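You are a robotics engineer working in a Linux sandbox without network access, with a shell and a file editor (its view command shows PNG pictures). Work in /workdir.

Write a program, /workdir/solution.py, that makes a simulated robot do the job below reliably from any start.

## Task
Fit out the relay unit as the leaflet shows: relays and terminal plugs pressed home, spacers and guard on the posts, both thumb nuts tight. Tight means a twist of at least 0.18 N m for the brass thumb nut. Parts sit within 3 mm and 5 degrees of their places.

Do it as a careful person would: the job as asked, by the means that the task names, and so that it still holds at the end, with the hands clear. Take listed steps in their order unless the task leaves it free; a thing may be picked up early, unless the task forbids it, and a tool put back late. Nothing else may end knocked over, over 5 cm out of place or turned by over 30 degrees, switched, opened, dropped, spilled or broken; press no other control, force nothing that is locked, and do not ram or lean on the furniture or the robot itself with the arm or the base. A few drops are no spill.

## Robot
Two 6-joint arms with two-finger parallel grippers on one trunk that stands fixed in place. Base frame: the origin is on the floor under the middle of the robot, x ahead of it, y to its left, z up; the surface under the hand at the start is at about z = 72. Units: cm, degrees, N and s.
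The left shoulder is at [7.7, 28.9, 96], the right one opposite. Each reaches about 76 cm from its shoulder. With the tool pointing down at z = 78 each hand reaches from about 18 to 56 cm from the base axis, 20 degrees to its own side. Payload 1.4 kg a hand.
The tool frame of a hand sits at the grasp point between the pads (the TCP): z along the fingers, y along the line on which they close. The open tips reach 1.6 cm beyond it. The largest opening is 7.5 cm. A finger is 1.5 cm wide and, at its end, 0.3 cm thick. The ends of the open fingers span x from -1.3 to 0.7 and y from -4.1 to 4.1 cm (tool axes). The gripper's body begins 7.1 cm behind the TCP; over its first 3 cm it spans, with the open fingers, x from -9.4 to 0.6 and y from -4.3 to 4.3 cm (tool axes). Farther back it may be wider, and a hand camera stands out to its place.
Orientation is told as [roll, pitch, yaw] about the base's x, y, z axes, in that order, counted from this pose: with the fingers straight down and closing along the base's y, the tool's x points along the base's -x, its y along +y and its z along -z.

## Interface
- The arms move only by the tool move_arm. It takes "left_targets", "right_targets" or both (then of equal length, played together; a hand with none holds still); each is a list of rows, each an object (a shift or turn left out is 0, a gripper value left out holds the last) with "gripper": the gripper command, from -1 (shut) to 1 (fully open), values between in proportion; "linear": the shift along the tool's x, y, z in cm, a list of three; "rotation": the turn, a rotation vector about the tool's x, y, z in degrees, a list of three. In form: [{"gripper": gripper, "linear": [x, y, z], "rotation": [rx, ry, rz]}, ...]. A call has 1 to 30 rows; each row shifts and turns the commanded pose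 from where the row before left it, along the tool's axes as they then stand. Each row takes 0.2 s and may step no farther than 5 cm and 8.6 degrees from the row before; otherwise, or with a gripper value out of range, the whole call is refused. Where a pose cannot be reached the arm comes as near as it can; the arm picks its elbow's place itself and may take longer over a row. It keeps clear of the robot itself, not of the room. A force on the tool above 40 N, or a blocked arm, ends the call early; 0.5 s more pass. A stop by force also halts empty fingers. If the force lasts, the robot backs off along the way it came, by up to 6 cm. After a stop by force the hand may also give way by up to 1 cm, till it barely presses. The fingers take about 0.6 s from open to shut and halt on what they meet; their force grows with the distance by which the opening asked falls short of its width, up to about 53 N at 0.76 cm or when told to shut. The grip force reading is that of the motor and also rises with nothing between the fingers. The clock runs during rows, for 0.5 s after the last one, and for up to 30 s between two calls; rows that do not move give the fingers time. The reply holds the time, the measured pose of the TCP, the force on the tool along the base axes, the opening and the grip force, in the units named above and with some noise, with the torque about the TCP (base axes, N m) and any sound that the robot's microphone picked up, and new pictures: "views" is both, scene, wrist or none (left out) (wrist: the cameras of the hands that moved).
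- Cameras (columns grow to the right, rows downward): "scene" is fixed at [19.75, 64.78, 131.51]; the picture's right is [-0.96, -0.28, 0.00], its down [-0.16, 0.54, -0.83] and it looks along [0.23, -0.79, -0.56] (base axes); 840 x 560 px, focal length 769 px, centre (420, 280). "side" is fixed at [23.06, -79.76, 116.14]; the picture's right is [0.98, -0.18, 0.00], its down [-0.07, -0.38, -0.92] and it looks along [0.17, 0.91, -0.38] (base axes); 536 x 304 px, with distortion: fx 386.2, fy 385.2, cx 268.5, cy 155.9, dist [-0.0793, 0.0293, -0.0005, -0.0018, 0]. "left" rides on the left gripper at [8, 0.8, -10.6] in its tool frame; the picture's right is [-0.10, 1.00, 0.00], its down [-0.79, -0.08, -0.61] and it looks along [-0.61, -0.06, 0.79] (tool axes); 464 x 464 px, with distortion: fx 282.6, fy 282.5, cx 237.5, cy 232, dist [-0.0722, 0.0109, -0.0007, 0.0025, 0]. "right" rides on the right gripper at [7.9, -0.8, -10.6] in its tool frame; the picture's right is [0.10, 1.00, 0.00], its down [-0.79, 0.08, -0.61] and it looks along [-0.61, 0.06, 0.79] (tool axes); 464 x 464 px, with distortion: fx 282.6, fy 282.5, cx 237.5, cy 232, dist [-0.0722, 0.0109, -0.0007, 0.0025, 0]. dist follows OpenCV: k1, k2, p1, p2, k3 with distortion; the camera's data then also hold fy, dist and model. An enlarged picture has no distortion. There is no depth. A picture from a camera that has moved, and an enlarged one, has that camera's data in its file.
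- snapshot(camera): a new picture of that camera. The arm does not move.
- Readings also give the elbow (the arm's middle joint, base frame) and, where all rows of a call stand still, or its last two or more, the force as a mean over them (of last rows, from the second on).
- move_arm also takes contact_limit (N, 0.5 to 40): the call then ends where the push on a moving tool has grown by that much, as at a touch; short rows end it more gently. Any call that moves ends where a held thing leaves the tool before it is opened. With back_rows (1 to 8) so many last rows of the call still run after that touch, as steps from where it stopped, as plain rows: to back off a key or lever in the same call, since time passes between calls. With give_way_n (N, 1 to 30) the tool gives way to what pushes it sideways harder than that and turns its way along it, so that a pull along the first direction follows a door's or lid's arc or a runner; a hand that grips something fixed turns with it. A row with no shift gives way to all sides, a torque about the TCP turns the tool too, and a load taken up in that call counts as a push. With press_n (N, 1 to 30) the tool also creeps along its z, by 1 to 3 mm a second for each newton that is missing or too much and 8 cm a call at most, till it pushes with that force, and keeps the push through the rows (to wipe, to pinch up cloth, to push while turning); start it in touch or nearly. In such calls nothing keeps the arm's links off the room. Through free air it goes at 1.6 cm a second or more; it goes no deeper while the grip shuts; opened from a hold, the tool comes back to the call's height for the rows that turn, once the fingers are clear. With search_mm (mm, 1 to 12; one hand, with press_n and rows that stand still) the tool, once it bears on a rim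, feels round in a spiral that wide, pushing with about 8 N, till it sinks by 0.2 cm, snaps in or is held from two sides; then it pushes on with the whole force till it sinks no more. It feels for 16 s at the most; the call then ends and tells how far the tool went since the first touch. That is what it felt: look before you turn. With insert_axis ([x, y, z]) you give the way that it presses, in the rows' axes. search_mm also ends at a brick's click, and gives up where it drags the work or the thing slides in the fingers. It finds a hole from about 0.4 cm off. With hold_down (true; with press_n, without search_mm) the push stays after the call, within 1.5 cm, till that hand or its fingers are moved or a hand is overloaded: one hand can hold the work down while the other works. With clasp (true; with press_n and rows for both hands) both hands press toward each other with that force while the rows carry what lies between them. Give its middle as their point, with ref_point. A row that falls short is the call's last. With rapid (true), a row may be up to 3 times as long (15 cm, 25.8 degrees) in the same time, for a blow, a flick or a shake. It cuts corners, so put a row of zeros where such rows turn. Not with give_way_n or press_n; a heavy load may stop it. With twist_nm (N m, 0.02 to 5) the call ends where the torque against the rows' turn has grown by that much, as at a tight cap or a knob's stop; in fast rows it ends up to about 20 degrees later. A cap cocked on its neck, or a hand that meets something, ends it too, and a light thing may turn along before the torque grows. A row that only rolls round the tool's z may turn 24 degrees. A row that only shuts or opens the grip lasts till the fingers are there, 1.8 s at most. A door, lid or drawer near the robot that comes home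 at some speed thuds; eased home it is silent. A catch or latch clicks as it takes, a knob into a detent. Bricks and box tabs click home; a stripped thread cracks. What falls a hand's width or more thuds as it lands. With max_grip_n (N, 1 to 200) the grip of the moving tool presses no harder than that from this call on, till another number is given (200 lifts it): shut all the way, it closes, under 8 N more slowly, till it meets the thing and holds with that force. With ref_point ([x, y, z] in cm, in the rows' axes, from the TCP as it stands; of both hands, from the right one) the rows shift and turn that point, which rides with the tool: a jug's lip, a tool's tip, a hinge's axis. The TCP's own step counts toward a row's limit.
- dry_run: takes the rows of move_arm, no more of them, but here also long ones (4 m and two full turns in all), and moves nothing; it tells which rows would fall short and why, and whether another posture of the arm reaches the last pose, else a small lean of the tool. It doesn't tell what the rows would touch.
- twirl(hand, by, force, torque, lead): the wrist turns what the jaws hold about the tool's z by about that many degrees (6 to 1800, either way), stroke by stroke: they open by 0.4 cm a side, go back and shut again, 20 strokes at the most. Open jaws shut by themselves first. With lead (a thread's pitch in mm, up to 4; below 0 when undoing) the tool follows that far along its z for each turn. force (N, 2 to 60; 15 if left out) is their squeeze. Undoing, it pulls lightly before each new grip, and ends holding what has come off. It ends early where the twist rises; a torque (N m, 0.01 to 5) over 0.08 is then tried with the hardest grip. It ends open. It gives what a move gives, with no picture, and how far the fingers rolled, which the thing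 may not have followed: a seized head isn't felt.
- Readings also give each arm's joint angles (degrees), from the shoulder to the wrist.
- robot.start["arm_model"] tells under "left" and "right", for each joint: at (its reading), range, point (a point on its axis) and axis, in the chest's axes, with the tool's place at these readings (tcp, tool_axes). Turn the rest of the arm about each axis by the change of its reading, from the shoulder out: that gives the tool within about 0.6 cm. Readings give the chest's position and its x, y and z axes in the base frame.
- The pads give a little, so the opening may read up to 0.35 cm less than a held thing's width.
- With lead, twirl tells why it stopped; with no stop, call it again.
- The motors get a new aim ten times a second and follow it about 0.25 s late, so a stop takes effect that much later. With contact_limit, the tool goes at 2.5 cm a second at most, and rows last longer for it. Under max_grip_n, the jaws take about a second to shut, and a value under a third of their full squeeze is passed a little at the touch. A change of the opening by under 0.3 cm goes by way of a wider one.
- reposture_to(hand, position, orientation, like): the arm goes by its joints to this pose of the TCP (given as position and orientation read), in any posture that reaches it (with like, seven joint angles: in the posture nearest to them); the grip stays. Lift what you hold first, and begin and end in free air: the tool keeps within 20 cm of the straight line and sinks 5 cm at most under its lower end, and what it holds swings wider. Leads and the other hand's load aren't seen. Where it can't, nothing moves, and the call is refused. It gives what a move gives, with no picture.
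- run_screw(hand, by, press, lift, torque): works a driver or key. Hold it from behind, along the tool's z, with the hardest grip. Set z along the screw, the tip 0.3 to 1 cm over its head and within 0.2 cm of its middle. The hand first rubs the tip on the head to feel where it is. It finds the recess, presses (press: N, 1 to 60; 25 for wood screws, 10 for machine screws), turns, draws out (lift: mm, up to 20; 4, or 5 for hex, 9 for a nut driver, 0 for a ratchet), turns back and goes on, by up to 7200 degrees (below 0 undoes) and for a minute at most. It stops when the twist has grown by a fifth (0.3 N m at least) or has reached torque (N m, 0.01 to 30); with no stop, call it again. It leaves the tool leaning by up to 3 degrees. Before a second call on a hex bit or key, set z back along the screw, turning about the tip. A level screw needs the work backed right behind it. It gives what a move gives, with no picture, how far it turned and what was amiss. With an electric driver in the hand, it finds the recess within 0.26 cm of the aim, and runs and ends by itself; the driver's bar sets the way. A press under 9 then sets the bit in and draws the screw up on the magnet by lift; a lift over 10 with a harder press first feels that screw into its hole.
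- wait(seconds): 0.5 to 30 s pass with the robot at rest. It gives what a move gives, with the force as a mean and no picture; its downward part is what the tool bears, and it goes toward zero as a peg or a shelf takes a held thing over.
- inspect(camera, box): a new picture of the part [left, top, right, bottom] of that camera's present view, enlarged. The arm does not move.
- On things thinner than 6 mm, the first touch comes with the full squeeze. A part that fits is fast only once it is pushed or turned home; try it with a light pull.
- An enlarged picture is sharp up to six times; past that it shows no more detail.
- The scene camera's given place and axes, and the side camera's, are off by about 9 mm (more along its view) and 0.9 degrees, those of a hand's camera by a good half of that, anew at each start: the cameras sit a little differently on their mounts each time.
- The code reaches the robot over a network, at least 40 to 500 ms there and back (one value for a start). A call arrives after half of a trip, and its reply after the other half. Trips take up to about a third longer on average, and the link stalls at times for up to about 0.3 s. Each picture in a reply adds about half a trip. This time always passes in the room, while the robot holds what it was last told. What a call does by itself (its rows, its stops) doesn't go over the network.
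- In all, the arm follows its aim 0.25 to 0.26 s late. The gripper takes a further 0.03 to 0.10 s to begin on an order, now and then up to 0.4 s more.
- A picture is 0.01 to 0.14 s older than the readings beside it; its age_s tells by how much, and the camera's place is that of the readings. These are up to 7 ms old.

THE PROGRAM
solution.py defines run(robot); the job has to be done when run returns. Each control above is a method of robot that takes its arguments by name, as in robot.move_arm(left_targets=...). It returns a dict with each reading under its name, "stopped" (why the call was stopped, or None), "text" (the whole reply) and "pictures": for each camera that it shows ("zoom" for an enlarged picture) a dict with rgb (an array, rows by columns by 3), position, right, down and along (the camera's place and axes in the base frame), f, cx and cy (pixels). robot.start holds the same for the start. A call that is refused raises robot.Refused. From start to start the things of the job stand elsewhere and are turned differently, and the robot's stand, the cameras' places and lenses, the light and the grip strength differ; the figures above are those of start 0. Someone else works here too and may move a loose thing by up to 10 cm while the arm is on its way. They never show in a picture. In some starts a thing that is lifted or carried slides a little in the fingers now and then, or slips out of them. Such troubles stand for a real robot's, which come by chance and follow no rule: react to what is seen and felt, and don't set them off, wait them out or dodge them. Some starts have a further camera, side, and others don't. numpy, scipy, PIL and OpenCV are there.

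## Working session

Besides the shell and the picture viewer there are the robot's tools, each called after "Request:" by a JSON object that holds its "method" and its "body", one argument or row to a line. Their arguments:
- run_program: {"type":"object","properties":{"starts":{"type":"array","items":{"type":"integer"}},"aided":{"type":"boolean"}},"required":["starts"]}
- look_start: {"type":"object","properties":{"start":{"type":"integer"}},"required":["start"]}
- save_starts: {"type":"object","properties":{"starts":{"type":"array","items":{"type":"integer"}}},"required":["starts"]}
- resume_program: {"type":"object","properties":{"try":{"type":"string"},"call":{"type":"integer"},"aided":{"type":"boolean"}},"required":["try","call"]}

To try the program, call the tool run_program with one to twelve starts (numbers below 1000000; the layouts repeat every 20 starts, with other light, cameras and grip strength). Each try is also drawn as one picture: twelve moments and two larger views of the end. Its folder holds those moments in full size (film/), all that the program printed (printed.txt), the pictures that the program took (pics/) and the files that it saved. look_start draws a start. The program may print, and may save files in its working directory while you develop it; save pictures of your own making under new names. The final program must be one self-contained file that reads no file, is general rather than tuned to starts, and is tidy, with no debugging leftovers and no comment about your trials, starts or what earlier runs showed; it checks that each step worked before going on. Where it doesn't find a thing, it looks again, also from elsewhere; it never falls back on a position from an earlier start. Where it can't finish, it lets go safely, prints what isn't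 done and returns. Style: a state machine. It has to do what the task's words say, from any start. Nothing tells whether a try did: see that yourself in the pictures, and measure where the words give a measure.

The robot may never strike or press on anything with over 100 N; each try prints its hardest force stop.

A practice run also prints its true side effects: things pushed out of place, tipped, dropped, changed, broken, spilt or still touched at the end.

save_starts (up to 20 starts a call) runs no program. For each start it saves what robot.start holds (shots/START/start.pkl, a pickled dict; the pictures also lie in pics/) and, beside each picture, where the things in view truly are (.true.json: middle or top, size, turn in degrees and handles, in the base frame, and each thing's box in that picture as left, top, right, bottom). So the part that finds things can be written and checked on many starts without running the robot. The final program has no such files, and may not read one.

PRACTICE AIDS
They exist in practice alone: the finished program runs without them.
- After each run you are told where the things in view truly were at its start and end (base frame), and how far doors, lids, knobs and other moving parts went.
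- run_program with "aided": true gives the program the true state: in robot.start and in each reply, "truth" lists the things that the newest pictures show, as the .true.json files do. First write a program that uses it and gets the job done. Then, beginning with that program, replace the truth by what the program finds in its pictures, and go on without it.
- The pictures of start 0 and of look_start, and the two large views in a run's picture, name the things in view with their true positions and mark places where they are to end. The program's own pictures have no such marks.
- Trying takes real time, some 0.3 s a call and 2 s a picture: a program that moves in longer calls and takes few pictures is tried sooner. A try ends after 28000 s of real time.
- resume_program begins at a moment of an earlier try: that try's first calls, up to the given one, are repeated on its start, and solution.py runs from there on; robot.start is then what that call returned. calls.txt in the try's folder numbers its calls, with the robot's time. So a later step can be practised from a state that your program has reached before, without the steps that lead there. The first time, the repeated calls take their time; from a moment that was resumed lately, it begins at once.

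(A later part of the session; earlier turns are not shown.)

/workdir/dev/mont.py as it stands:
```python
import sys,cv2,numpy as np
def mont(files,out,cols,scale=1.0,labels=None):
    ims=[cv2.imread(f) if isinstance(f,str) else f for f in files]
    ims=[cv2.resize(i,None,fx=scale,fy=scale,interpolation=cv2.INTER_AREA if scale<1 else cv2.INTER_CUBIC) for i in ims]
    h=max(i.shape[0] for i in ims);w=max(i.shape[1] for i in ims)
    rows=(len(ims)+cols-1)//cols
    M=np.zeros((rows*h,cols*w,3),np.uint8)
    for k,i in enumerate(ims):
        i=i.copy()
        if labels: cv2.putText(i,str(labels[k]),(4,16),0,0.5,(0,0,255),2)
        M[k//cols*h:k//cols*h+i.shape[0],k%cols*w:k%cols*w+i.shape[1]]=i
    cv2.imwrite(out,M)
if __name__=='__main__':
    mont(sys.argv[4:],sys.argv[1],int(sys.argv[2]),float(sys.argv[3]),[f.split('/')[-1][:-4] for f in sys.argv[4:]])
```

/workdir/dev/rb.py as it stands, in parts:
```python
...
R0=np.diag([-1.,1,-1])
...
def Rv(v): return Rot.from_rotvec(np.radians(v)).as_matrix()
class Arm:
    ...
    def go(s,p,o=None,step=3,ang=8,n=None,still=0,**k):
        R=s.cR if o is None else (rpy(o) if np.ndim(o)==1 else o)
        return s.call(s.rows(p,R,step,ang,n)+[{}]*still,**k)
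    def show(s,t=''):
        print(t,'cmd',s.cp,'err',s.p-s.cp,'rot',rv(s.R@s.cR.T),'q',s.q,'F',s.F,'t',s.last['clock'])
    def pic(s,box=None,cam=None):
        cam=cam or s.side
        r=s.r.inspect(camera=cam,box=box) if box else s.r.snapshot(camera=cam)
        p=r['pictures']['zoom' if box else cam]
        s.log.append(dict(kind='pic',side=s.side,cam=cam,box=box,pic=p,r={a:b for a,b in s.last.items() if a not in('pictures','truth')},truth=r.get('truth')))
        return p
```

```bash
cd /workdir; cut -c1-170 runs/003_start0/printed.txt | head -92
```

```text
L cmd [28. 30. 97.] err [ 0.26 -0.05  0.01] rot [ 0.3  0.  -0. ] q [  0.3  -1.1   0.  108.   73.1  90.3   0.3] F [-2.5 -0.2 -1.1] t 2.0
go cmd [45. -5. 90.] err [ 0.11  0.05 -0.25] rot [ 0.4 -0.7  0.2] q [29.9 61.5  0.  30.3 87.4 90.  29.7] F [9.  4.1 1. ] t 4.1
still cmd [45. -5. 90.] err [ 0.09  0.04 -0.31] rot [ 0.4 -0.5  0.2] q [29.9 61.6  0.  30.3 87.5 89.9 29.7] F [2.5 1.  0.5] t 5.0
still cmd [45. -5. 90.] err [ 0.08  0.05 -0.31] rot [ 0.4 -0.5  0.2] q [29.9 61.6  0.  30.3 87.5 89.9 29.7] F [1.9 0.5 0.2] t 5.9
still cmd [45. -5. 90.] err [ 0.08  0.05 -0.31] rot [ 0.4 -0.5  0.2] q [29.9 61.6  0.  30.3 87.5 89.9 29.7] F [1.4 0.9 1.1] t 6.8
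wait cmd [45. -5. 90.] err [ 0.08  0.05 -0.31] rot [ 0.4 -0.5  0.2] q [29.9 61.6  0.  30.3 87.5 89.9 29.8] F [2.6 0.8 0.5] t 9.5
s0 cmd [45.1 -5.  90. ] err [-0.03 -0.01 -0.32] rot [ 0.3 -0.4  0.2] q [29.9 61.6  0.  30.4 87.5 89.9 29.7] F [-2.6 -1.4 -1.6] t 10.4
s0 cmd [45.2 -5.  90. ] err [-0.12  0.01 -0.3 ] rot [ 0.4 -0.5  0.1] q [29.9 61.5  0.  30.4 87.5 89.9 29.7] F [-1.2 -1.1 -1.9] t 11.3
s0 cmd [45.3 -5.  90. ] err [ 0.07  0.2  -0.1 ] rot [ 0.8  -1.3   0.21] q [29.9 61.9  0.  29.2 87.4 89.9 29.7] F [-10.2  -5.8  -3.1] t 12.2
s0 cmd [45.4 -5.  90. ] err [ 0.25  0.21 -0.09] rot [ 1.   -1.7   0.01] q [29.8 62.2  0.  28.5 87.4 89.9 29.7] F [-2.9 -1.4 -1.3] t 13.2
s0 cmd [45.5 -5.  90. ] err [ 0.05  0.15 -0.16] rot [ 0.9  -1.4   0.01] q [29.8 62.1  0.  28.9 87.4 89.9 29.7] F [-3.8 -1.8 -1. ] t 14.1
s0 cmd [45.6 -5.  90. ] err [ 0.08  0.22 -0.07] rot [ 1.1  -1.8   0.02] q [29.7 62.2  0.  28.4 87.3 89.9 29.7] F [-3.9 -1.8 -0.5] t 15.0
s0 cmd [45.7 -5.  90. ] err [ 0.02  0.13 -0.12] rot [ 1.1  -1.7  -0.08] q [29.6 62.2  0.  28.4 87.4 89.9 29.7] F [-6.4 -3.  -0.8] t 15.9
s0 cmd [45.8 -5.  90. ] err [ 0.02  0.2  -0.1 ] rot [ 1.2  -1.9  -0.08] q [29.6 62.4  0.  28.1 87.3 89.9 29.7] F [-5.1 -2.3 -1.6] t 16.8
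s0 cmd [45.7 -5.  90. ] err [-0.3  -0.02 -0.54] rot [ 0.6 -0.8  0. ] q [29.7 62.3  0.  29.4 87.3 89.9 29.7] F [ 4.2  3.4 -0.3] t 17.8
s0 cmd [45.6 -5.  90. ] err [-0.21 -0.02 -0.57] rot [ 0.5 -0.8  0. ] q [29.7 62.3  0.  29.4 87.3 89.9 29.7] F [2.8 1.7 0.6] t 18.7
s0 cmd [45.5 -5.  90. ] err [-0.38 -0.08 -0.46] rot [ 0.3 -0.4  0. ] q [29.8 61.6  0.  30.6 87.3 89.9 29.7] F [10.8  6.8  0.7] t 19.8
s0 cmd [45.4 -5.  90. ] err [-0.33 -0.09 -0.46] rot [ 0.3 -0.3  0.1] q [29.8 61.6  0.  30.6 87.4 89.9 29.7] F [3.  0.6 0.6] t 20.7
s0 cmd [45.3 -5.  90. ] err [-0.3  -0.1  -0.47] rot [ 0.2 -0.1  0.1] q [29.8 61.6  0.  30.7 87.5 89.9 29.7] F [-0.2 -1.6 -0.8] t 21.6
s0 cmd [45.2 -5.  90. ] err [-0.23 -0.04 -0.45] rot [ 0.2 -0.2  0.1] q [29.9 61.6  0.  30.7 87.4 89.9 29.8] F [4.1 2.7 0.1] t 22.5
s0 cmd [45.1 -5.  90. ] err [-0.13 -0.05 -0.47] rot [ 0.2 -0.1  0.1] q [29.9 61.6  0.  30.7 87.5 89.9 29.7] F [2.4 1.  0.4] t 23.4
s0 cmd [45. -5. 90.] err [-0.36 -0.2  -0.47] rot [-0.   0.2  0.2] q [29.9 60.3  0.  33.3 86.6 89.9 29.8] F [5.  2.5 0.9] t 24.3
s0 cmd [44.9 -5.  90. ] err [-0.35 -0.25 -0.4 ] rot [-0.   0.2  0.2] q [29.9 59.7  0.  34.3 86.2 89.9 29.8] F [4.6 2.2 1.3] t 25.3
s0 cmd [44.8 -5.  90. ] err [-0.38 -0.2  -0.41] rot [-0.   0.2  0.2] q [30.  59.3  0.  35.1 85.8 89.9 29.9] F [4.8 2.5 0.7] t 26.2
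s0 cmd [44.9 -5.  90. ] err [-0.46 -0.23 -0.43] rot [-0.   0.2  0.1] q [30.  59.3  0.  35.2 85.8 89.9 29.9] F [ 1.4  0.7 -0.1] t 27.1
s0 cmd [45. -5. 90.] err [-0.25 -0.08  0.07] rot [ 0.5 -0.6  0.1] q [30.  59.5  0.  33.4 86.3 89.9 29.8] F [-6.5 -4.1 -1.6] t 28.0
s1 cmd [45.  -4.9 90. ] err [-0.23 -0.16  0.09] rot [ 0.5 -0.7  0.1] q [30.  59.4  0.  33.4 86.3 89.9 29.9] F [-2.9 -1.9 -0.4] t 29.0
s1 cmd [45.  -4.8 90. ] err [-0.23 -0.18  0.07] rot [ 0.5 -0.6  0.2] q [30.1 60.   0.  32.5 86.8 89.9 29.9] F [-6.5 -3.7 -1.6] t 29.9
s1 cmd [45.  -4.7 90. ] err [-0.28 -0.17  0.09] rot [ 0.5 -0.6  0.2] q [30.2 60.1  0.  32.2 86.9 89.9 30. ] F [-4.6 -3.5 -1.7] t 30.9
s1 cmd [45.  -4.6 90. ] err [-0.14 -0.12  0.05] rot [ 0.6 -0.7  0.2] q [30.3 60.9  0.  30.7 87.5 89.9 30.1] F [-3.8 -1.7 -0.1] t 31.8
s1 cmd [45.  -4.5 90. ] err [-0.19 -0.09  0.07] rot [ 0.6 -0.8  0.2] q [30.4 60.9  0.  30.6 87.4 89.9 30.2] F [-2.2 -0.9  0.6] t 32.7
s1 cmd [45.  -4.4 90. ] err [-0.19 -0.19  0.07] rot [ 0.6 -0.8  0.2] q [30.4 60.9  0.  30.6 87.5 89.9 30.2] F [-2.8 -1.5 -0.8] t 33.6
s1 cmd [45.  -4.3 90. ] err [0.13 0.02 0.01] rot [ 1.   -1.4   0.21] q [30.5 61.8  0.  29.1 87.4 89.9 30.4] F [-2.4 -1.4 -0.6] t 34.5
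s1 cmd [45.  -4.2 90. ] err [ 0.1   0.01 -0.07] rot [ 1.   -1.4   0.21] q [30.7 61.9  0.  29.  87.4 89.9 30.5] F [-3.5 -1.4 -0.7] t 35.4
s1 cmd [45.  -4.3 90. ] err [ 0.11  0.07 -0.05] rot [ 1.   -1.4   0.11] q [30.6 61.9  0.  29.  87.4 89.9 30.5] F [-2.4 -1.4 -1. ] t 36.3
s1 cmd [45.  -4.4 90. ] err [-0.16 -0.05 -0.35] rot [ 0.5 -0.5  0.1] q [30.5 61.8  0.  30.  87.5 89.9 30.4] F [ 0.   0.1 -1. ] t 37.3
s1 cmd [45.  -4.5 90. ] err [-0.15  0.07 -0.36] rot [ 0.5 -0.6  0.1] q [30.6 61.8  0.  30.  87.5 89.9 30.5] F [ 1.8  1.1 -0.9] t 38.2
s1 cmd [45.  -4.6 90. ] err [-0.33 -0.02 -0.28] rot [ 0.2 -0.2  0. ] q [30.5 61.3  0.  30.8 87.6 89.9 30.4] F [-8.3 -5.3 -2.9] t 39.1
s1 cmd [45.  -4.7 90. ] err [-0.44 -0.11 -0.48] rot [-0.   0.1 -0. ] q [30.3 60.8  0.  32.3 87.  89.9 30.4] F [10.3  6.2  1. ] t 40.0
s1 cmd [45.  -4.8 90. ] err [-0.37  0.02 -0.36] rot [ 0.2 -0.1  0. ] q [30.3 60.8  0.  32.1 87.  89.9 30.4] F [11.8  7.1  0.9] t 40.9
s1 cmd [45.  -4.9 90. ] err [-0.44  0.02 -0.5 ] rot [-0.   0.2 -0. ] q [30.3 60.7  0.  32.5 87.  89.9 30.3] F [3.5 2.  0.7] t 41.8
s1 cmd [45. -5. 90.] err [-0.45 -0.02 -0.46] rot [-0.   0.2 -0. ] q [30.1 60.4  0.  33.  86.8 89.9 30.1] F [3.5 3.  0.9] t 42.8
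s1 cmd [45.  -5.1 90. ] err [-0.35  0.01 -0.33] rot [ 0.1 -0.  -0. ] q [30.  60.3  0.  33.  86.7 89.9 30. ] F [12.2  7.2  2.3] t 43.7
s1 cmd [45.  -5.2 90. ] err [-0.49 -0.01 -0.39] rot [-0.   0.2 -0. ] q [30.  59.7  0.  34.3 86.2 89.9 30. ] F [-9.5 -5.9 -2.4] t 44.8
s1 cmd [45.  -5.1 90. ] err [-0.42 -0.03 -0.32] rot [ 0.1 -0.  -0. ] q [30.  59.6  0.  34.2 86.  89.9 30. ] F [3.3 0.8 0.6] t 45.7
s1 cmd [45. -5. 90.] err [-0.3  -0.04 -0.12] rot [ 0.4 -0.4  0. ] q [30.  59.6  0.  33.6 86.2 89.9 30. ] F [-3.9 -2.  -1.2] t 46.6
s2 cmd [45.  -5.  90.1] err [-0.27 -0.02  0.01] rot [ 0.4 -0.6  0. ] q [30.  59.6  0.  33.  86.6 89.9 30. ] F [-2.4 -1.7 -1.2] t 47.5
s2 cmd [45.  -5.  90.2] err [-0.25 -0.01  0.02] rot [ 0.5 -0.6  0. ] q [30.  59.9  0.  32.4 87.  89.9 30. ] F [-3.6 -1.1 -0.3] t 48.6
s2 cmd [45.  -5.  90.3] err [-0.34 -0.03 -0.06] rot [ 0.4 -0.4  0.1] q [30.1 59.9  0.  32.3 87.2 89.9 30. ] F [-4.5 -2.4 -0.5] t 49.5
s2 cmd [45.  -5.  90.4] err [-0.23 -0.02  0.02] rot [ 0.5 -0.7  0. ] q [30.  60.   0.  31.6 87.5 89.9 30. ] F [-3.4 -0.6 -0.9] t 50.4
s2 cmd [45.  -5.  90.5] err [-0.2   0.01 -0.02] rot [ 0.6 -0.8  0. ] q [30.  60.   0.  31.5 87.6 89.9 30. ] F [-2.3 -0.6 -0.8] t 51.3
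s2 cmd [45.  -5.  90.6] err [-0.2   0.01 -0.12] rot [ 0.6 -0.8  0. ] q [30.  60.   0.  31.5 87.6 89.9 30. ] F [-2.7 -2.3 -1.8] t 52.2
s2 cmd [45.  -5.  90.7] err [-0.05 -0.02 -0.06] rot [ 0.8  -1.1   0.01] q [30.  60.1  0.  30.9 87.7 89.9 30. ] F [-10.8  -5.6  -2.7] t 53.2
s2 cmd [45.  -5.  90.8] err [-0.03  0.08 -0.13] rot [ 0.8  -1.2   0.01] q [30.  60.   0.  30.9 87.6 89.9 30. ] F [-3.5 -1.6 -2.3] t 54.1
s2 cmd [45.  -5.  90.7] err [-0.03  0.08 -0.03] rot [ 0.8  -1.2   0.01] q [30.  60.   0.  30.9 87.6 89.9 30. ] F [-3.3 -2.  -1.2] t 55.0
s2 cmd [45.  -5.  90.6] err [-0.13  0.06 -0.09] rot [ 0.7  -0.9   0.11] q [30.1 60.1  0.  31.3 87.5 89.9 30. ] F [4.3 1.5 0.3] t 56.0
s2 cmd [45.  -5.  90.5] err [-0.12  0.08  0.02] rot [ 0.7  -1.    0.11] q [30.1 60.1  0.  31.1 87.6 89.9 30. ] F [-3.9 -1.5 -0.7] t 56.9
s2 cmd [45.  -5.  90.4] err [-0.36 -0.03 -0.3 ] rot [ 0.3 -0.2  0.1] q [30.1 60.2  0.  32.  87.4 89.9 30. ] F [1.6 1.1 0.1] t 57.8
s2 cmd [45.  -5.  90.3] err [-0.38 -0.04 -0.36] rot [ 0.2 -0.1  0.1] q [30.1 60.2  0.  32.4 87.2 89.9 30. ] F [4.  2.8 0.9] t 58.7
s2 cmd [45.  -5.  90.2] err [-0.39 -0.06 -0.28] rot [ 0.2 -0.1  0.1] q [30.1 60.2  0.  32.4 87.2 89.9 30. ] F [ 2.4  1.8 -0.1] t 59.6
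s2 cmd [45.  -5.  90.1] err [-0.32 -0.05 -0.24] rot [ 0.2 -0.1  0. ] q [30.  60.2  0.  32.6 87.  89.9 30. ] F [ 3.   2.2 -0.1] t 60.5
s2 cmd [45. -5. 90.] err [-0.44 -0.09 -0.42] rot [-0.   0.2  0.1] q [30.1 60.1  0.  33.4 86.5 89.9 30. ] F [3.9 1.7 0.3] t 61.5
s2 cmd [45.  -5.  89.9] err [-0.44 -0.12 -0.39] rot [-0.   0.2 -0. ] q [30.  59.9  0.  34.2 86.1 89.9 30. ] F [4.3 2.8 0.8] t 62.4
s2 cmd [45.  -5.  89.8] err [-0.41 -0.07 -0.38] rot [0.1 0.1 0.1] q [30.1 59.9  0.  34.2 85.9 89.9 30. ] F [-5.4 -2.6 -2.2] t 63.3
s2 cmd [45.  -5.  89.9] err [-0.35 -0.08 -0.29] rot [ 0.2 -0.1  0. ] q [30.  59.9  0.  33.9 86.1 89.9 30. ] F [-3.3 -0.9 -0.1] t 64.2
s2 cmd [45. -5. 90.] err [-0.27 -0.1  -0.2 ] rot [ 0.3 -0.3  0. ] q [30.  59.9  0.  33.4 86.3 89.9 30. ] F [-9.  -5.1 -1.7] t 65.1
25.475430250167847
r0 cmd [45. -5. 90.] err [-0.31  0.02 -0.18] rot [-0.  -0.2 -0. ] q [30.  59.8  0.  33.5 86.2 89.5 30. ] F [2.4 1.8 0.6] t 66.1
r0 cmd [45. -5. 90.] err [-0.37 -0.12 -0.45] rot [-0.1  0.  -0.1] q [29.7 58.5  0.  36.7 84.2 88.9 29.7] F [4.9 2.2 1.5] t 67.0
r0 cmd [45. -5. 90.] err [-0.4  -0.1  -0.42] rot [-0.3  0.3 -0.1] q [29.5 58.2  0.  37.1 83.9 88.3 29.7] F [-4.5 -2.1 -0.9] t 67.9
r0 cmd [45. -5. 90.] err [-0.43 -0.08 -0.39] rot [-0.2 -0.1 -0.3] q [29.3 56.7  0.  40.  82.  87.8 29.6] F [3.5 1.4 0.3] t 68.8
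r0 cmd [45. -5. 90.] err [-0.3   0.1   0.02] rot [ 0.4 -0.6  0.1] q [29.6 57.3  0.  37.8 83.2 88.1 29.4] F [11.4  6.4  0.6] t 70.0
r0 cmd [45. -5. 90.] err [-0.36 -0.03  0.01] rot [ 0.7 -0.5  0.2] q [29.6 57.3  0.  37.7 83.5 88.5 29.4] F [7.7 3.6 1.1] t 71.0
r0 cmd [45. -5. 90.] err [-0.32 -0.09 -0.04] rot [ 0.3 -0.5  0.3] q [29.8 58.4  0.  35.8 84.8 89.4 29.5] F [-8.3 -6.  -1.9] t 71.9
r0 cmd [45. -5. 90.] err [-0.28 -0.1   0.16] rot [ 0.7 -0.6  0. ] q [29.9 58.9  0.  34.3 85.8 89.7 29.9] F [5.5 1.2 0.7] t 73.1
r0 cmd [45. -5. 90.] err [-0.33 -0.13  0.12] rot [ 0.5 -0.6  0.2] q [30.2 59.7  0.  32.9 86.9 90.4 30. ] F [-3.  -2.7 -0.7] t 74.0
r0 cmd [45. -5. 90.] err [-0.21 -0.09  0.07] rot [ 0.7  -0.9   0.31] q [30.4 60.5  0.  31.4 87.7 91.1 30.1] F [-5.7 -2.8 -0.9] t 74.9
r0 cmd [45. -5. 90.] err [-0.41 -0.23 -0.47] rot [-0.3 -0.1 -0. ] q [30.2 60.4  0.  33.  87.  90.9 30.3] F [7.6 4.7 0.3] t 75.9
r0 cmd [45. -5. 90.] err [-0.4  -0.12 -0.34] rot [-0.1  0.1 -0.1] q [30.1 60.4  0.  32.7 87.  90.1 30.2] F [-2.4 -0.4 -0.9] t 76.8
r1 cmd [45. -5. 90.] err [-0.45 -0.12 -0.29] rot [-0.  -0.4 -0.2] q [30.  60.4  0.  32.8 87.1 89.8 30.2] F [-3.4 -2.1 -0.8] t 77.7
r1 cmd [45. -5. 90.] err [-0.47 -0.01 -0.06] rot [ 0.4  -1.   -0.11] q [30.  60.5  0.  31.9 87.7 89.5 30.1] F [-10.8  -6.   -2.2] t 78.7
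r1 cmd [45. -5. 90.] err [-0.37 -0.09  0.  ] rot [ 0.5  -1.9  -0.21] q [29.9 60.5  0.  31.9 87.6 89.5 30.1] F [-2.9 -1.4 -0.8] t 79.6
r1 cmd [45. -5. 90.] err [-0.52 -0.19 -0.33] rot [ 0.6  -1.8  -0.22] q [29.7 60.5  0.  32.7 87.4 89.  29.9] F [ 1.   1.1 -0.4] t 80.5
r1 cmd [45. -5. 90.] err [-0.53 -0.19 -0.32] rot [ 0.5  -1.1  -0.21] q [29.7 60.5  0.  32.8 87.4 89.  30. ] F [-2.3 -1.1 -1.4] t 81.4
r1 cmd [45. -5. 90.] err [-0.58 -0.12 -0.33] rot [ 0.3 -0.9  0.1] q [30.  59.8  0.  34.  86.5 89.5 29.9] F [10.   7.   1.4] t 82.3
r1 cmd [45. -5. 90.] err [-0.49 -0.2  -0.43] rot [ 0.4 -0.4 -0.1] q [29.8 59.1  0.  35.5 85.4 89.5 30. ] F [3.5 2.3 0.7] t 83.2
r1 cmd [45. -5. 90.] err [-0.5  -0.33 -0.37] rot [ 0.2 -0.8 -0.1] q [30.  57.1  0.  39.1 83.1 90.2 30.1] F [3.9 1.5 0.2] t 84.1
r1 cmd [45. -5. 90.] err [-0.47 -0.29 -0.42] rot [ 0.4  -0.7   0.01] q [30.  55.9  0.  41.2 81.4 90.3 30. ] F [10.6  5.9  0.6] t 85.0
r1 cmd [45. -5. 90.] err [-0.45 -0.31 -0.38] rot [ 0.3  -0.9   0.01] q [30.2 54.7  0.  43.2 79.9 90.9 30.2] F [7.4 4.3 0.6] t 85.9
r1 cmd [45. -5. 90.] err [-0.35 -0.35 -0.1 ] rot [ 0.4  -1.5  -0.09] q [30.  55.1  0.  41.9 80.9 90.8 30.1] F [-3.7 -2.  -0.3] t 86.9
r1 cmd [45. -5. 90.] err [-0.3  -0.18  0.01] rot [ 0.6  -1.7   0.01] q [30.1 56.5  0.  39.1 82.6 90.3 30.1] F [3.8 1.5 0.7] t 87.8
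r2 cmd [45. -5. 90.] err [-0.28 -0.2   0.07] rot [ 0.61 -1.7  -0.49] q [30.  56.7  0.  38.6 83.  90.3 29.8] F [7.2 4.1 2.3] t 88.8
```

```bash
cd /workdir; cat > dev/kin.py <<'E'
import numpy as np
from scipy.spatial.transform import Rotation as Rot
def rot(a,t):
    K=np.array([[0,-a[2],a[1]],[a[2],0,-a[0]],[-a[1],a[0],0]]);return np.eye(3)+np.sin(t)*K+(1-np.cos(t))*K@K
class Kin:
    def __init__(s,start,side):
        m=start['arm_model'][side];k=[0,1,3,4,5,6]
        s.at=np.array(m['at'])[k];s.rng=np.array(m['range'])[k]
        c=np.array([0,0,96.])
        s.pt=np.array(m['point'])[k]+c;s.ax=np.array(m['axis'])[k];s.ax/=np.linalg.norm(s.ax,axis=1)[:,None]
        s.tcp=np.array(m['tcp'])+c;s.R=Rot.from_matrix(np.array(m['tool_axes']).T).as_matrix()
    def fk(s,q,full=False):
        R=np.eye(3);t=np.zeros(3);P=[];A=[]
        for i in range(6):
            P.append(R@s.pt[i]+t);A.append(R@s.ax[i])
            r=rot(s.ax[i],np.radians(q[i]-s.at[i]));t=t+R@(s.pt[i]-r@s.pt[i]);R=R@r
        p=R@s.tcp+t
        if full: return p,R@s.R,np.array(P),np.array(A)
        return p,R@s.R
    def ik(s,p,R,q0=None):
        q=np.array(s.at if q0 is None else q0,float)
        for it in range(60):
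            c,Rc,P,A=s.fk(q,True)
            e=np.r_[p-c,20*Rot.from_matrix(R@Rc.T).as_rotvec()]
            if np.linalg.norm(e)<0.005: return q,0
            J=np.r_[np.cross(A,c-P).T,20*A.T]
            d=np.degrees(np.linalg.solve(J.T@J+0.5*np.eye(6),J.T@e));d*=min(1,20/np.abs(d).max())
            lo=s.rng[:,0].copy();lo[2]=16
            q=np.clip(q+d,lo,s.rng[:,1])
        return q,np.linalg.norm(e)
E
python3 - <<'E'
import sys,pickle; sys.path.insert(0,'dev')
from kin import *; from rb import *
st=pickle.load(open('shots/0/start.pkl','rb'))
K=Kin(st,'right')
print(K.fk([30.2,56.8,39.7,82.6,90.4,30.4])[0])
for p in ([51,0,77],[56,0,77],[56,1.7,80],[46,0,77],[46,-10,77],[25,-10,73],[59,-30,73]):
  for pit in (0,-10,-20,-30,-40):
    q,e=K.ik(np.array(p,float),rpy([0,pit,0]));print(p,pit,q,round(e,2))
print(rpy([0,-20,0]))
E
```

```text
[44.42 -5.19 89.54]
[51, 0, 77] 0 [ 31.25 100.93  16.    88.    90.    31.54] 21.13
[51, 0, 77] -10 [32.85 88.85 16.   79.81 95.4  32.46] 9.01
[51, 0, 77] -20 [ 34.62  65.81  50.75  46.75 101.2   32.98] 0
[51, 0, 77] -30 [ 36.53  57.03  70.19  27.88 107.31  32.68] 0
[51, 0, 77] -40 [ 38.52  51.98  84.13  10.59 113.6   31.38] 0
[56, 0, 77] 0 [ 28.85 108.91  16.    88.    90.03  29.29] 31.48
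[56, 0, 77] -10 [ 30.22 102.19  16.    88.    94.97  29.87] 26.84
[56, 0, 77] -20 [ 31.75  91.03  16.    73.74 100.33  30.08] 12.93
[56, 0, 77] -30 [ 33.4   68.82  46.98  38.45 105.98  29.73] 0
[56, 0, 77] -40 [ 35.1   60.48  67.45  17.59 111.69  28.3 ] 0
[56, 1.7, 80] 0 [ 30.21 107.73  16.    88.    90.02  30.7 ] 32.74
[56, 1.7, 80] -10 [ 31.61 101.55  16.    88.    95.17  31.26] 28.43
[56, 1.7, 80] -20 [ 33.17  93.87  16.    88.   100.7   31.36] 23.15
[56, 1.7, 80] -30 [ 34.87  71.81  34.09  48.74 106.61  31.1 ] 0
[56, 1.7, 80] -40 [ 36.6   60.24  60.56  25.23 112.53  29.63] 0
[46, 0, 77] 0 [34.04 85.26 16.   82.65 90.   34.07] 2.63
[46, 0, 77] -10 [35.9  63.73 54.28 53.85 95.84 35.48] 0
[46, 0, 77] -20 [ 37.96  54.75  72.32  36.9  102.14  36.25] 0
[46, 0, 77] -30 [ 40.2   48.83  85.94  21.42 108.83  36.2 ] 0
[46, 0, 77] -40 [ 42.55  45.24  97.07   5.96 115.76  35.11] 0
[46, -10, 77] 0 [24.25 59.92 62.8  57.27 90.   24.25] 0
[46, -10, 77] -10 [25.76 50.41 80.14 40.42 94.33 25.42] 0
[46, -10, 77] -20 [27.48 43.3  94.27 24.53 99.08 26.05] 0
[46, -10, 77] -30 [ 29.4   38.26 106.38   8.65 104.21  26.01] 0
[46, -10, 77] -40 [ 31.46  35.46 116.86  -7.92 109.6   25.11] 0
[25, -10, 73] 0 [ 40.52  33.77 125.98  20.24  90.    40.52] 0
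[25, -10, 73] -10 [ 44.37  28.81 134.05   9.95  96.97  43.93] 0
[25, -10, 73] -20 [ 48.9   25.55 141.26  -0.27 104.93  47.12] 0
[25, -10, 73] -30 [ 54.06  24.47 147.44 -10.64 113.88  50.07] 0
[25, -10, 73] -40 [ 59.71  26.07 152.35 -21.36 123.71  52.67] 0
[59, -30, 73] 0 [  0.   104.08  16.    88.    90.    -0.  ] 21.4
[59, -30, 73] -10 [ 0.   81.11 28.67 60.21 90.   -0.  ] 0
[59, -30, 73] -20 [ 0.   64.65 62.99 32.36 90.   -0.  ] 0
[59, -30, 73] -30 [ 0.   56.85 81.77 11.37 90.   -0.  ] 0
[59, -30, 73] -40 [ 0.   52.71 95.76 -8.48 90.   -0.  ] 0
[[-0.94  0.    0.34]
 [ 0.    1.    0.  ]
 [-0.34  0.   -0.94]]
```

```bash
cd /workdir; cat >> dev/rb.py <<'E'
def camRt(p): return np.array([p['right'],p['down'],p['along']]),np.array(p['position'])
def proj(p,X,R=None,t=None):
    if R is None: R,t=camRt(p)
    c=(np.atleast_2d(X)-t)@R.T;x=c[:,:2]/c[:,2:]
    if 'dist' in p:
        k1,k2,p1,p2,k3=p['dist'];r2=(x**2).sum(1);g=1+k1*r2+k2*r2**2+k3*r2**3
        x=np.c_[x[:,0]*g+2*p1*x[:,0]*x[:,1]+p2*(r2+2*x[:,0]**2),x[:,1]*g+p1*(r2+2*x[:,1]**2)+2*p2*x[:,0]*x[:,1]]
    return x*[p['f'],p.get('fy',p['f'])]+[p['cx'],p['cy']]
def toolR(yaw,lean,roll=0):
    return Rv([0,0,yaw])@Rv([roll,0,0])@Rv([0,-lean,0])@R0
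def boxat(p,X,half):
    u=proj(p,X)[0];H,W=p['rgb'].shape[:2]
    u=np.clip(u,half,[W-half,H-half]);return [int(u[0]-half),int(u[1]-half),int(u[0]-half)+2*half,int(u[1]-half)+2*half]
E
cat > solution.py <<'E'
import sys; sys.path.insert(0,'/workdir/dev')
from rb import *
from kin import Kin
def run(robot):
    log=[];A=Arm(robot,'right',log);L=Arm(robot,'left',log)
    U=np.array([t['centre'] for t in robot.start['truth'] if t['name']=='relay unit'][0]);U[2]=74
    rng=np.random.default_rng(1)
    for arm,oth,sg in((A,L,-1),(L,A,1)):
        oth.go(oth.cp*[1,1,0]+[0,0,96],[0,0,0])
        oth.go([28,-sg*36,96],[0,0,0])
        K=Kin(robot.start,arm.side);n=0
        poses=[]
        while len(poses)<(30 if sg<0 else 14):
            yaw=rng.uniform(-100,100);lean=rng.uniform(-15,35);R=toolR(yaw,lean,rng.uniform(-8,8))
            z=rng.uniform(84,90)
            d=R@np.array([-0.35,0,0.93])+np.r_[rng.normal(0,0.1,2),0]
            c=np.array([0,0,z])+R@[8,0,-10.6];c[:2]=U[:2]-d[:2]/d[2]*(U[2]-c[2])
            p=c-R@[8,0,-10.6]
            if np.linalg.norm(c-U)>32 or c[0]<22: continue
            pts=p+np.array([[-9.4,4.5,-7],[-9.4,-4.5,-7],[0,4,1.6],[0,-4,1.6],[8,0,-10.6],[-9,0,-20]])@R.T
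            if (pts[:,0]>U[0]+8+(pts[:,2]-72)*0.45).any() or pts[:,2].min()<82: continue
            q,e=K.ik(p,R)
            if e or q[2]<30 or q[3]>84 or abs(q[5])>112: continue
            poses.append((yaw,p,R))
        poses.sort(key=lambda a:a[0]*-sg)
        for yaw,p,R in poses:
            arm.go(p,R,still=1);arm.show()
            f=arm.pic();arm.pic(boxat(f,U,int(283*11/np.linalg.norm(f['position']-U))))
    L.go([28,36,96],[0,0,0])
    s=robot.start['pictures']['scene']
    for d in ([0,0,0],[2,5,2],[2,-5,2],[-3,4,0],[-3,-4,0]): A.pic(boxat(s,U+d,47),'scene')
    A.pic(None,'scene')
    pickle.dump(log,open('log.pkl','wb'))
E
```

```text
(no output)
```

Request:
{"method": "run_program", "body": {
  "starts": [19],
  "aided": true
}}

```text
start 19: the program ran to its end; ended at 102 s after 143 calls; force stops 0; side effects: none; picture: runs/004_start19/film.png
truly, at the start (base frame, cm): white spacer middle [36.2, 15.4, 75.3], turned -13.0 degrees; white spacer middle [51.4, 10.2, 74.4], turned 104.0 degrees; relay guard middle [32.3, -13.9, 74.6], turned -91.0 degrees; yellow relay middle [30.6, 22.7, 73.3], turned -6.0 degrees; yellow relay middle [33.9, 10.2, 75.0], turned 63.0 degrees; yellow relay middle [50.0, 21.5, 74.1], turned -9.0 degrees; orange terminal plug middle [43.7, 13.5, 73.9], turned -153.0 degrees; green terminal plug middle [45.8, -26.2, 73.6], turned -102.0 degrees; blue terminal plug middle [34.1, -2.2, 73.9], turned 14.0 degrees; brass thumb nut middle [39.9, -25.1, 73.5], turned 137.0 degrees; brass thumb nut middle [43.4, -18.7, 73.5], turned -5.0 degrees; relay unit middle [43.7, -0.3, 76.7], turned -90.0 degrees; relay unit leaflet middle [60.8, 0.3, 86.5], turned -90.0 degrees
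truly, at the end (base frame, cm): white spacer middle [36.2, 15.4, 75.3], turned -13.0 degrees; white spacer middle [51.4, 10.2, 74.4], turned 104.0 degrees; relay guard middle [32.3, -13.9, 74.6], turned -91.0 degrees; yellow relay middle [30.6, 22.7, 73.3], turned -6.0 degrees; yellow relay middle [33.9, 10.2, 75.0], turned 63.0 degrees; yellow relay middle [50.0, 21.5, 74.1], turned -9.0 degrees; orange terminal plug middle [43.7, 13.5, 73.9], turned -153.0 degrees; green terminal plug middle [45.8, -26.2, 73.6], turned -102.0 degrees; blue terminal plug middle [34.1, -2.2, 73.9], turned 14.0 degrees; brass thumb nut middle [39.9, -25.1, 73.5], turned 137.0 degrees; brass thumb nut middle [43.4, -18.7, 73.5], turned -5.0 degrees; relay unit middle [43.7, -0.3, 76.7], turned -90.0 degrees
0.   -0.15] rot [ 0.22  0.91 -0.12] q [ 33.9  41.5   0.   69.2  53.9  80.1 -42.2] F [-0.2  0.1 -0.5] t 55.7
 cmd [45.78 -2.83 84.39] err [0.15 0.03 0.49] rot [-0.04 -0.31 -0.07] q [ 33.3  49.4   0.   63.1  58.5  75.1 -54.7] F [-2.1 -1.8  0. ] t 57.4
 cmd [43.52 -6.25 85.66] err [ 0.23 -0.05 -0.12] rot [-0.55  0.35 -0.13] q [ 29.9  38.6   0.   80.5  51.7  71.3 -60.5] F [3.2 1.6 0.5] t 59.1
 cmd [44.43 -8.6  87.85] err [ 0.1  -0.01 -0.21] rot [-0.41  0.06 -0.14] q [ 26.5  34.3   0.   82.8  53.3  69.4 -69.8] F [ 2.   1.  -0.7] t 60.8
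 cmd [43.3  -0.98 87.32] err [-0.01 -0.1   0.45] rot [-0.49 -0.09 -0.37] q [34.6 50.5  0.  55.6 71.3 90.1 85.8] F [-5.2  3.3 -1.4] t 70.9
 cmd [43.27 -0.13 85.56] err [ 0.02 -0.27  0.23] rot [-0.25 -0.2  -0.05] q [34.3 55.3  0.  51.  73.4 90.4 75.8] F [-3.5  1.9 -1.2] t 72.6
 cmd [39.69 -2.77 89.  ] err [-0.02  0.02 -0.37] rot [-0.09  0.22 -0.01] q [41.4 40.5  0.  70.6 58.3 95.8 66.1] F [0.4 2.1 0.4] t 74.5
 cmd [43.34  1.16 86.86] err [0.09 0.24 0.06] rot [ 0.01 -0.29  0.2 ] q [31.1 51.3  0.  56.6 68.1 84.4 54.1] F [-10.8   6.2  -1.5] t 76.2
 cmd [36.64 -0.36 84.62] err [-0.19  0.   -0.27] rot [ 0.31  0.58 -0.28] q [ 48.6  29.1   0.  100.4  32.3 112.1  58.4] F [ 1.5 -0.9  0.7] t 78.3
 cmd [41.38  1.67 88.3 ] err [ 0.06  0.09 -0.05] rot [ 0.27 -0.03  0.13] q [36.8 36.6  0.  77.8 52.2 96.5 48.1] F [-2.7  1.9 -0.7] t 80.2
 cmd [39.97 -1.28 85.24] err [0.04 0.13 0.14] rot [-0.1  -0.28  0.13] q [40.9 59.4  0.  44.1 78.6 96.6 47.4] F [-3.2  2.7 -0.5] t 82.1
 cmd [37.55  2.45 89.33] err [ 0.02  0.2  -0.23] rot [0.17 0.22 0.26] q [42.9 28.7  0.  88.3 46.7 93.9 -3.8] F [-1.3  1.1 -2.2] t 84.7
 cmd [38.16  4.33 86.41] err [-0.12  0.06  0.1 ] rot [-0.06 -0.44 -0.03] q [ 40.6  42.4   0.   72.4  63.6  90.6 -16.1] F [-1.7  0.8 -0.7] t 86.6
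 cmd [46.    8.46 84.55] err [-0.38  0.28 -0.  ] rot [0.48 0.06 0.24] q [ 26.   45.    0.   71.8  55.8  74.8 -37.7] F [-3.7  1.4  0.4] t 88.7
 cmd [37.32  4.7  85.73] err [ 0.1  -0.04 -0.23] rot [-0.31  0.47 -0.12] q [ 36.7  26.4   0.  100.7  35.7  77.5 -28.6] F [ 1.8 -1.2 -0.1] t 90.8
 cmd [41.66  2.09 89.35] err [-0.04  0.07  0.18] rot [-0.34  0.35  0.1 ] q [ 40.3  50.3   0.   51.3  76.   86.5 -39.9] F [-3.5  3.4 -1.8] t 92.7
 cmd [42.33 -1.54 84.5 ] err [0.06 0.1  0.11] rot [-0.27  0.24  0.15] q [ 47.1  66.7   0.   33.5  81.3  97.2 -47.2] F [-9.2 11.8 -0.4] t 94.6
 cmd [41.74 -2.74 84.12] err [ 0.15  0.2  -0.49] rot [0.36 0.16 0.09] q [ 47.3  60.1   0.   47.4  69.9  93.5 -48.7] F [-6.4  7.2 -1.6] t 96.2
```

```bash
cd /workdir; P=runs/004_start19/pics; ls $P/*.png | wc -l; python3 dev/mont.py view/a.png 4 1 $(ls $P/*.png | grep -v 000_ | sed -n '1,2p;9,10p;17,18p;25,26p;33,34p;45,46p;59,60p;71,72p'); du -sh runs; df -h . | tail -1
```

```text
98
114M	runs
/dev/vda        252G  1.6G   80G   2% /
```

View /workdir/view/a.png

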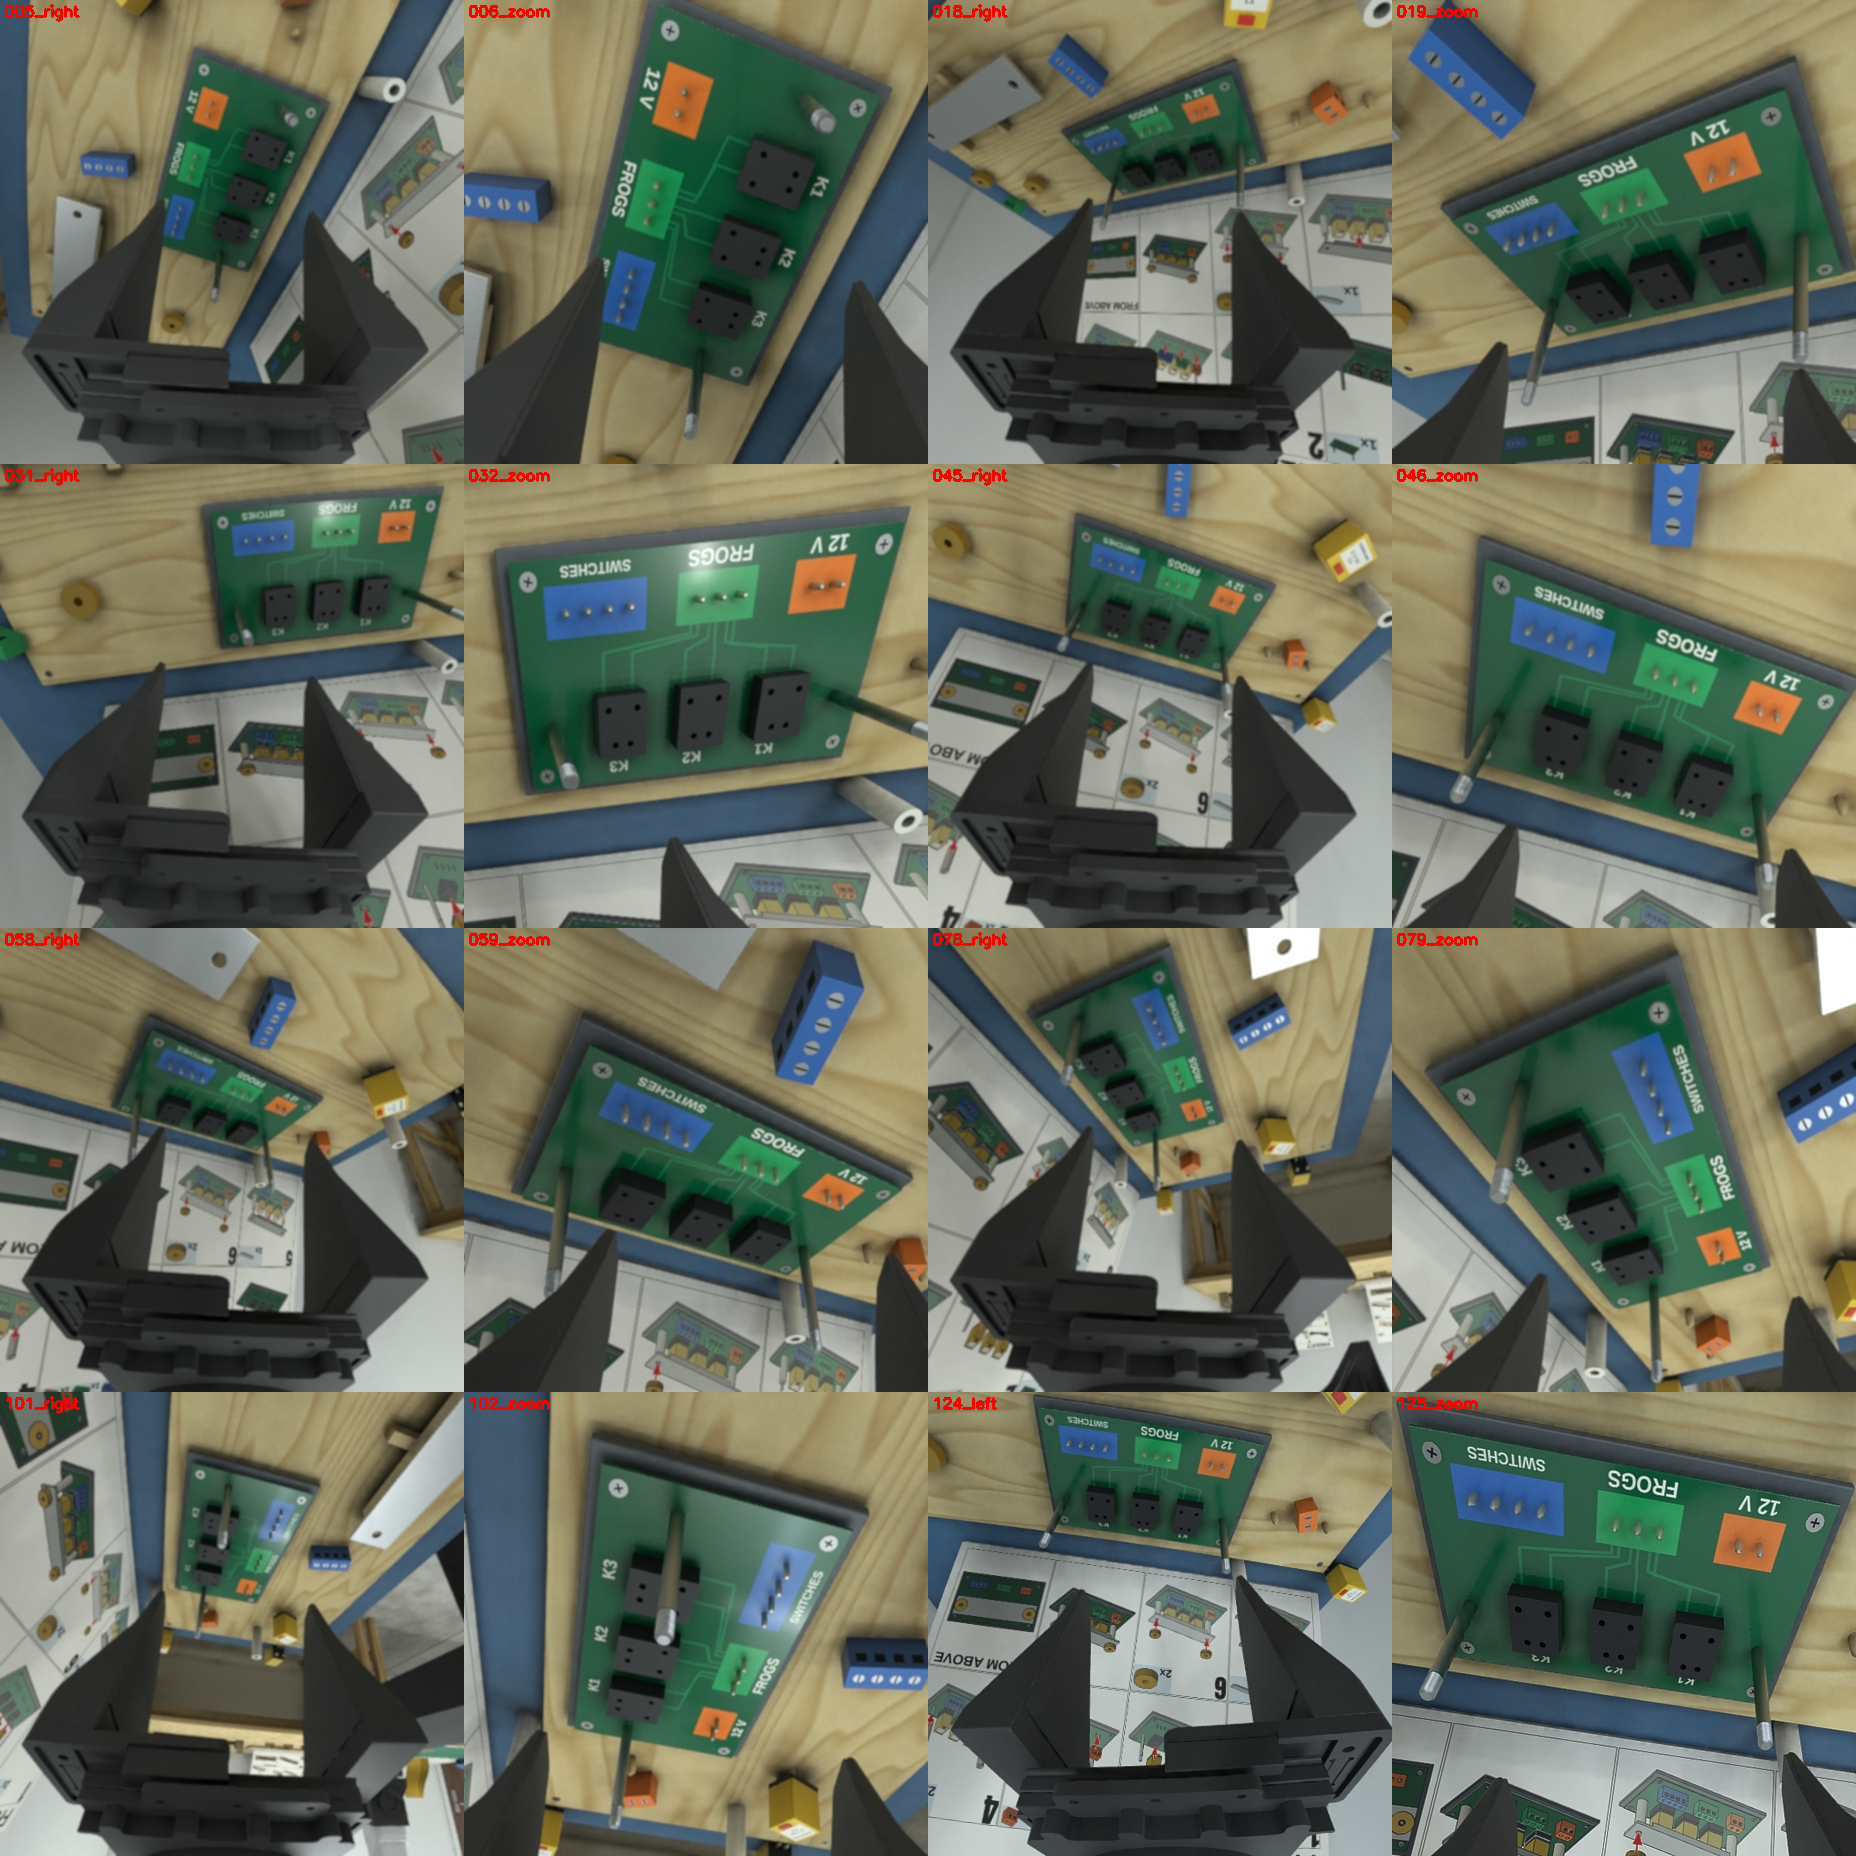

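```bash
cd /workdir; cat > dev/ortho.py <<'E'
from rb import *
import json
def load(f):
    p=json.load(open(f+'.json'));p['rgb']=cv2.imread(f+'.png')[:,:,::-1].copy();return p
def back(p,uv,z,R=None,t=None):
    if R is None:R,t=camRt(p)
    uv=np.atleast_2d(np.array(uv,float));d=np.c_[(uv-[p['cx'],p['cy']])/p['f'],np.ones(len(uv))]@R
    return t+d*((z-t[2])/d[:,2:])
def ortho(p,R,t,z,xr,yr,s,grid=True):
    xs=np.arange(xr[1],xr[0],-1/s);ys=np.arange(yr[1],yr[0],-1/s)
    X,Y=np.meshgrid(xs,ys,indexing='ij')
    u=proj(p,np.c_[X.ravel(),Y.ravel(),np.full(X.size,z)],R,t).reshape(*X.shape,2).astype(np.float32)-0.5
    im=cv2.remap(p['rgb'][:,:,::-1].copy(),u[...,0],u[...,1],cv2.INTER_CUBIC)
    if grid:
        for x in range(int(xr[0]),int(xr[1])+1):
            r=int((xr[1]-x)*s);cv2.line(im,(0,r),(12,r),(0,0,255));cv2.putText(im,str(x),(14,r+4),0,0.4,(0,0,255))
            for y in range(int(yr[0]),int(yr[1])+1): cv2.circle(im,(int((yr[1]-y)*s),r),1,(0,0,255))
        for y in range(int(yr[0]),int(yr[1])+1):
            c=int((yr[1]-y)*s);cv2.putText(im,str(y),(c-5,12),0,0.4,(0,0,255))
    return im
E
cd dev; python3 - <<'E'
from ortho import *
p=load('../runs/002_start0/pics/008_zoom')
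print(back(p,[(173,475),(497,543),(670,214)],73.5));print(back(p,[(191,455),(490,516),(652,208),(389,161)],74.0))
print(back(p,[(281,277),(450,35)],80.6),back(p,[(297,450),(459,197)],74))
p=load('../runs/004_start19/pics/032_zoom')
uv=np.array([(507-464,562-464),(903-464,515-464),(841-464,756-464),(533-464,795-464)],float)
im=cv2.resize(p['rgb'][:,:,::-1],None,fx=3,fy=3,interpolation=cv2.INTER_CUBIC)
for u in uv: cv2.circle(im,tuple((u*3).astype(int)),5,(0,0,255))
cv2.imwrite('../view/a.png',im)
print(back(p,uv,74))
E
```

```text
[[55.23  7.63 73.5 ]
 [44.51  7.63 73.5 ]
 [44.61 -9.73 73.5 ]]
[[54.81  7.12 74.  ]
 [44.92  7.08 74.  ]
 [45.11 -9.25 74.  ]
 [55.   -9.27 74.  ]]
[[51.74  5.7  80.6 ]
 [51.82 -8.19 80.6 ]] [[51.75  5.97 74.  ]
 [51.8  -7.94 74.  ]]
[[39.48 -7.73 74.  ]
 [39.57  8.27 74.  ]
 [49.7   8.42 74.  ]
 [49.37 -7.98 74.  ]]
```

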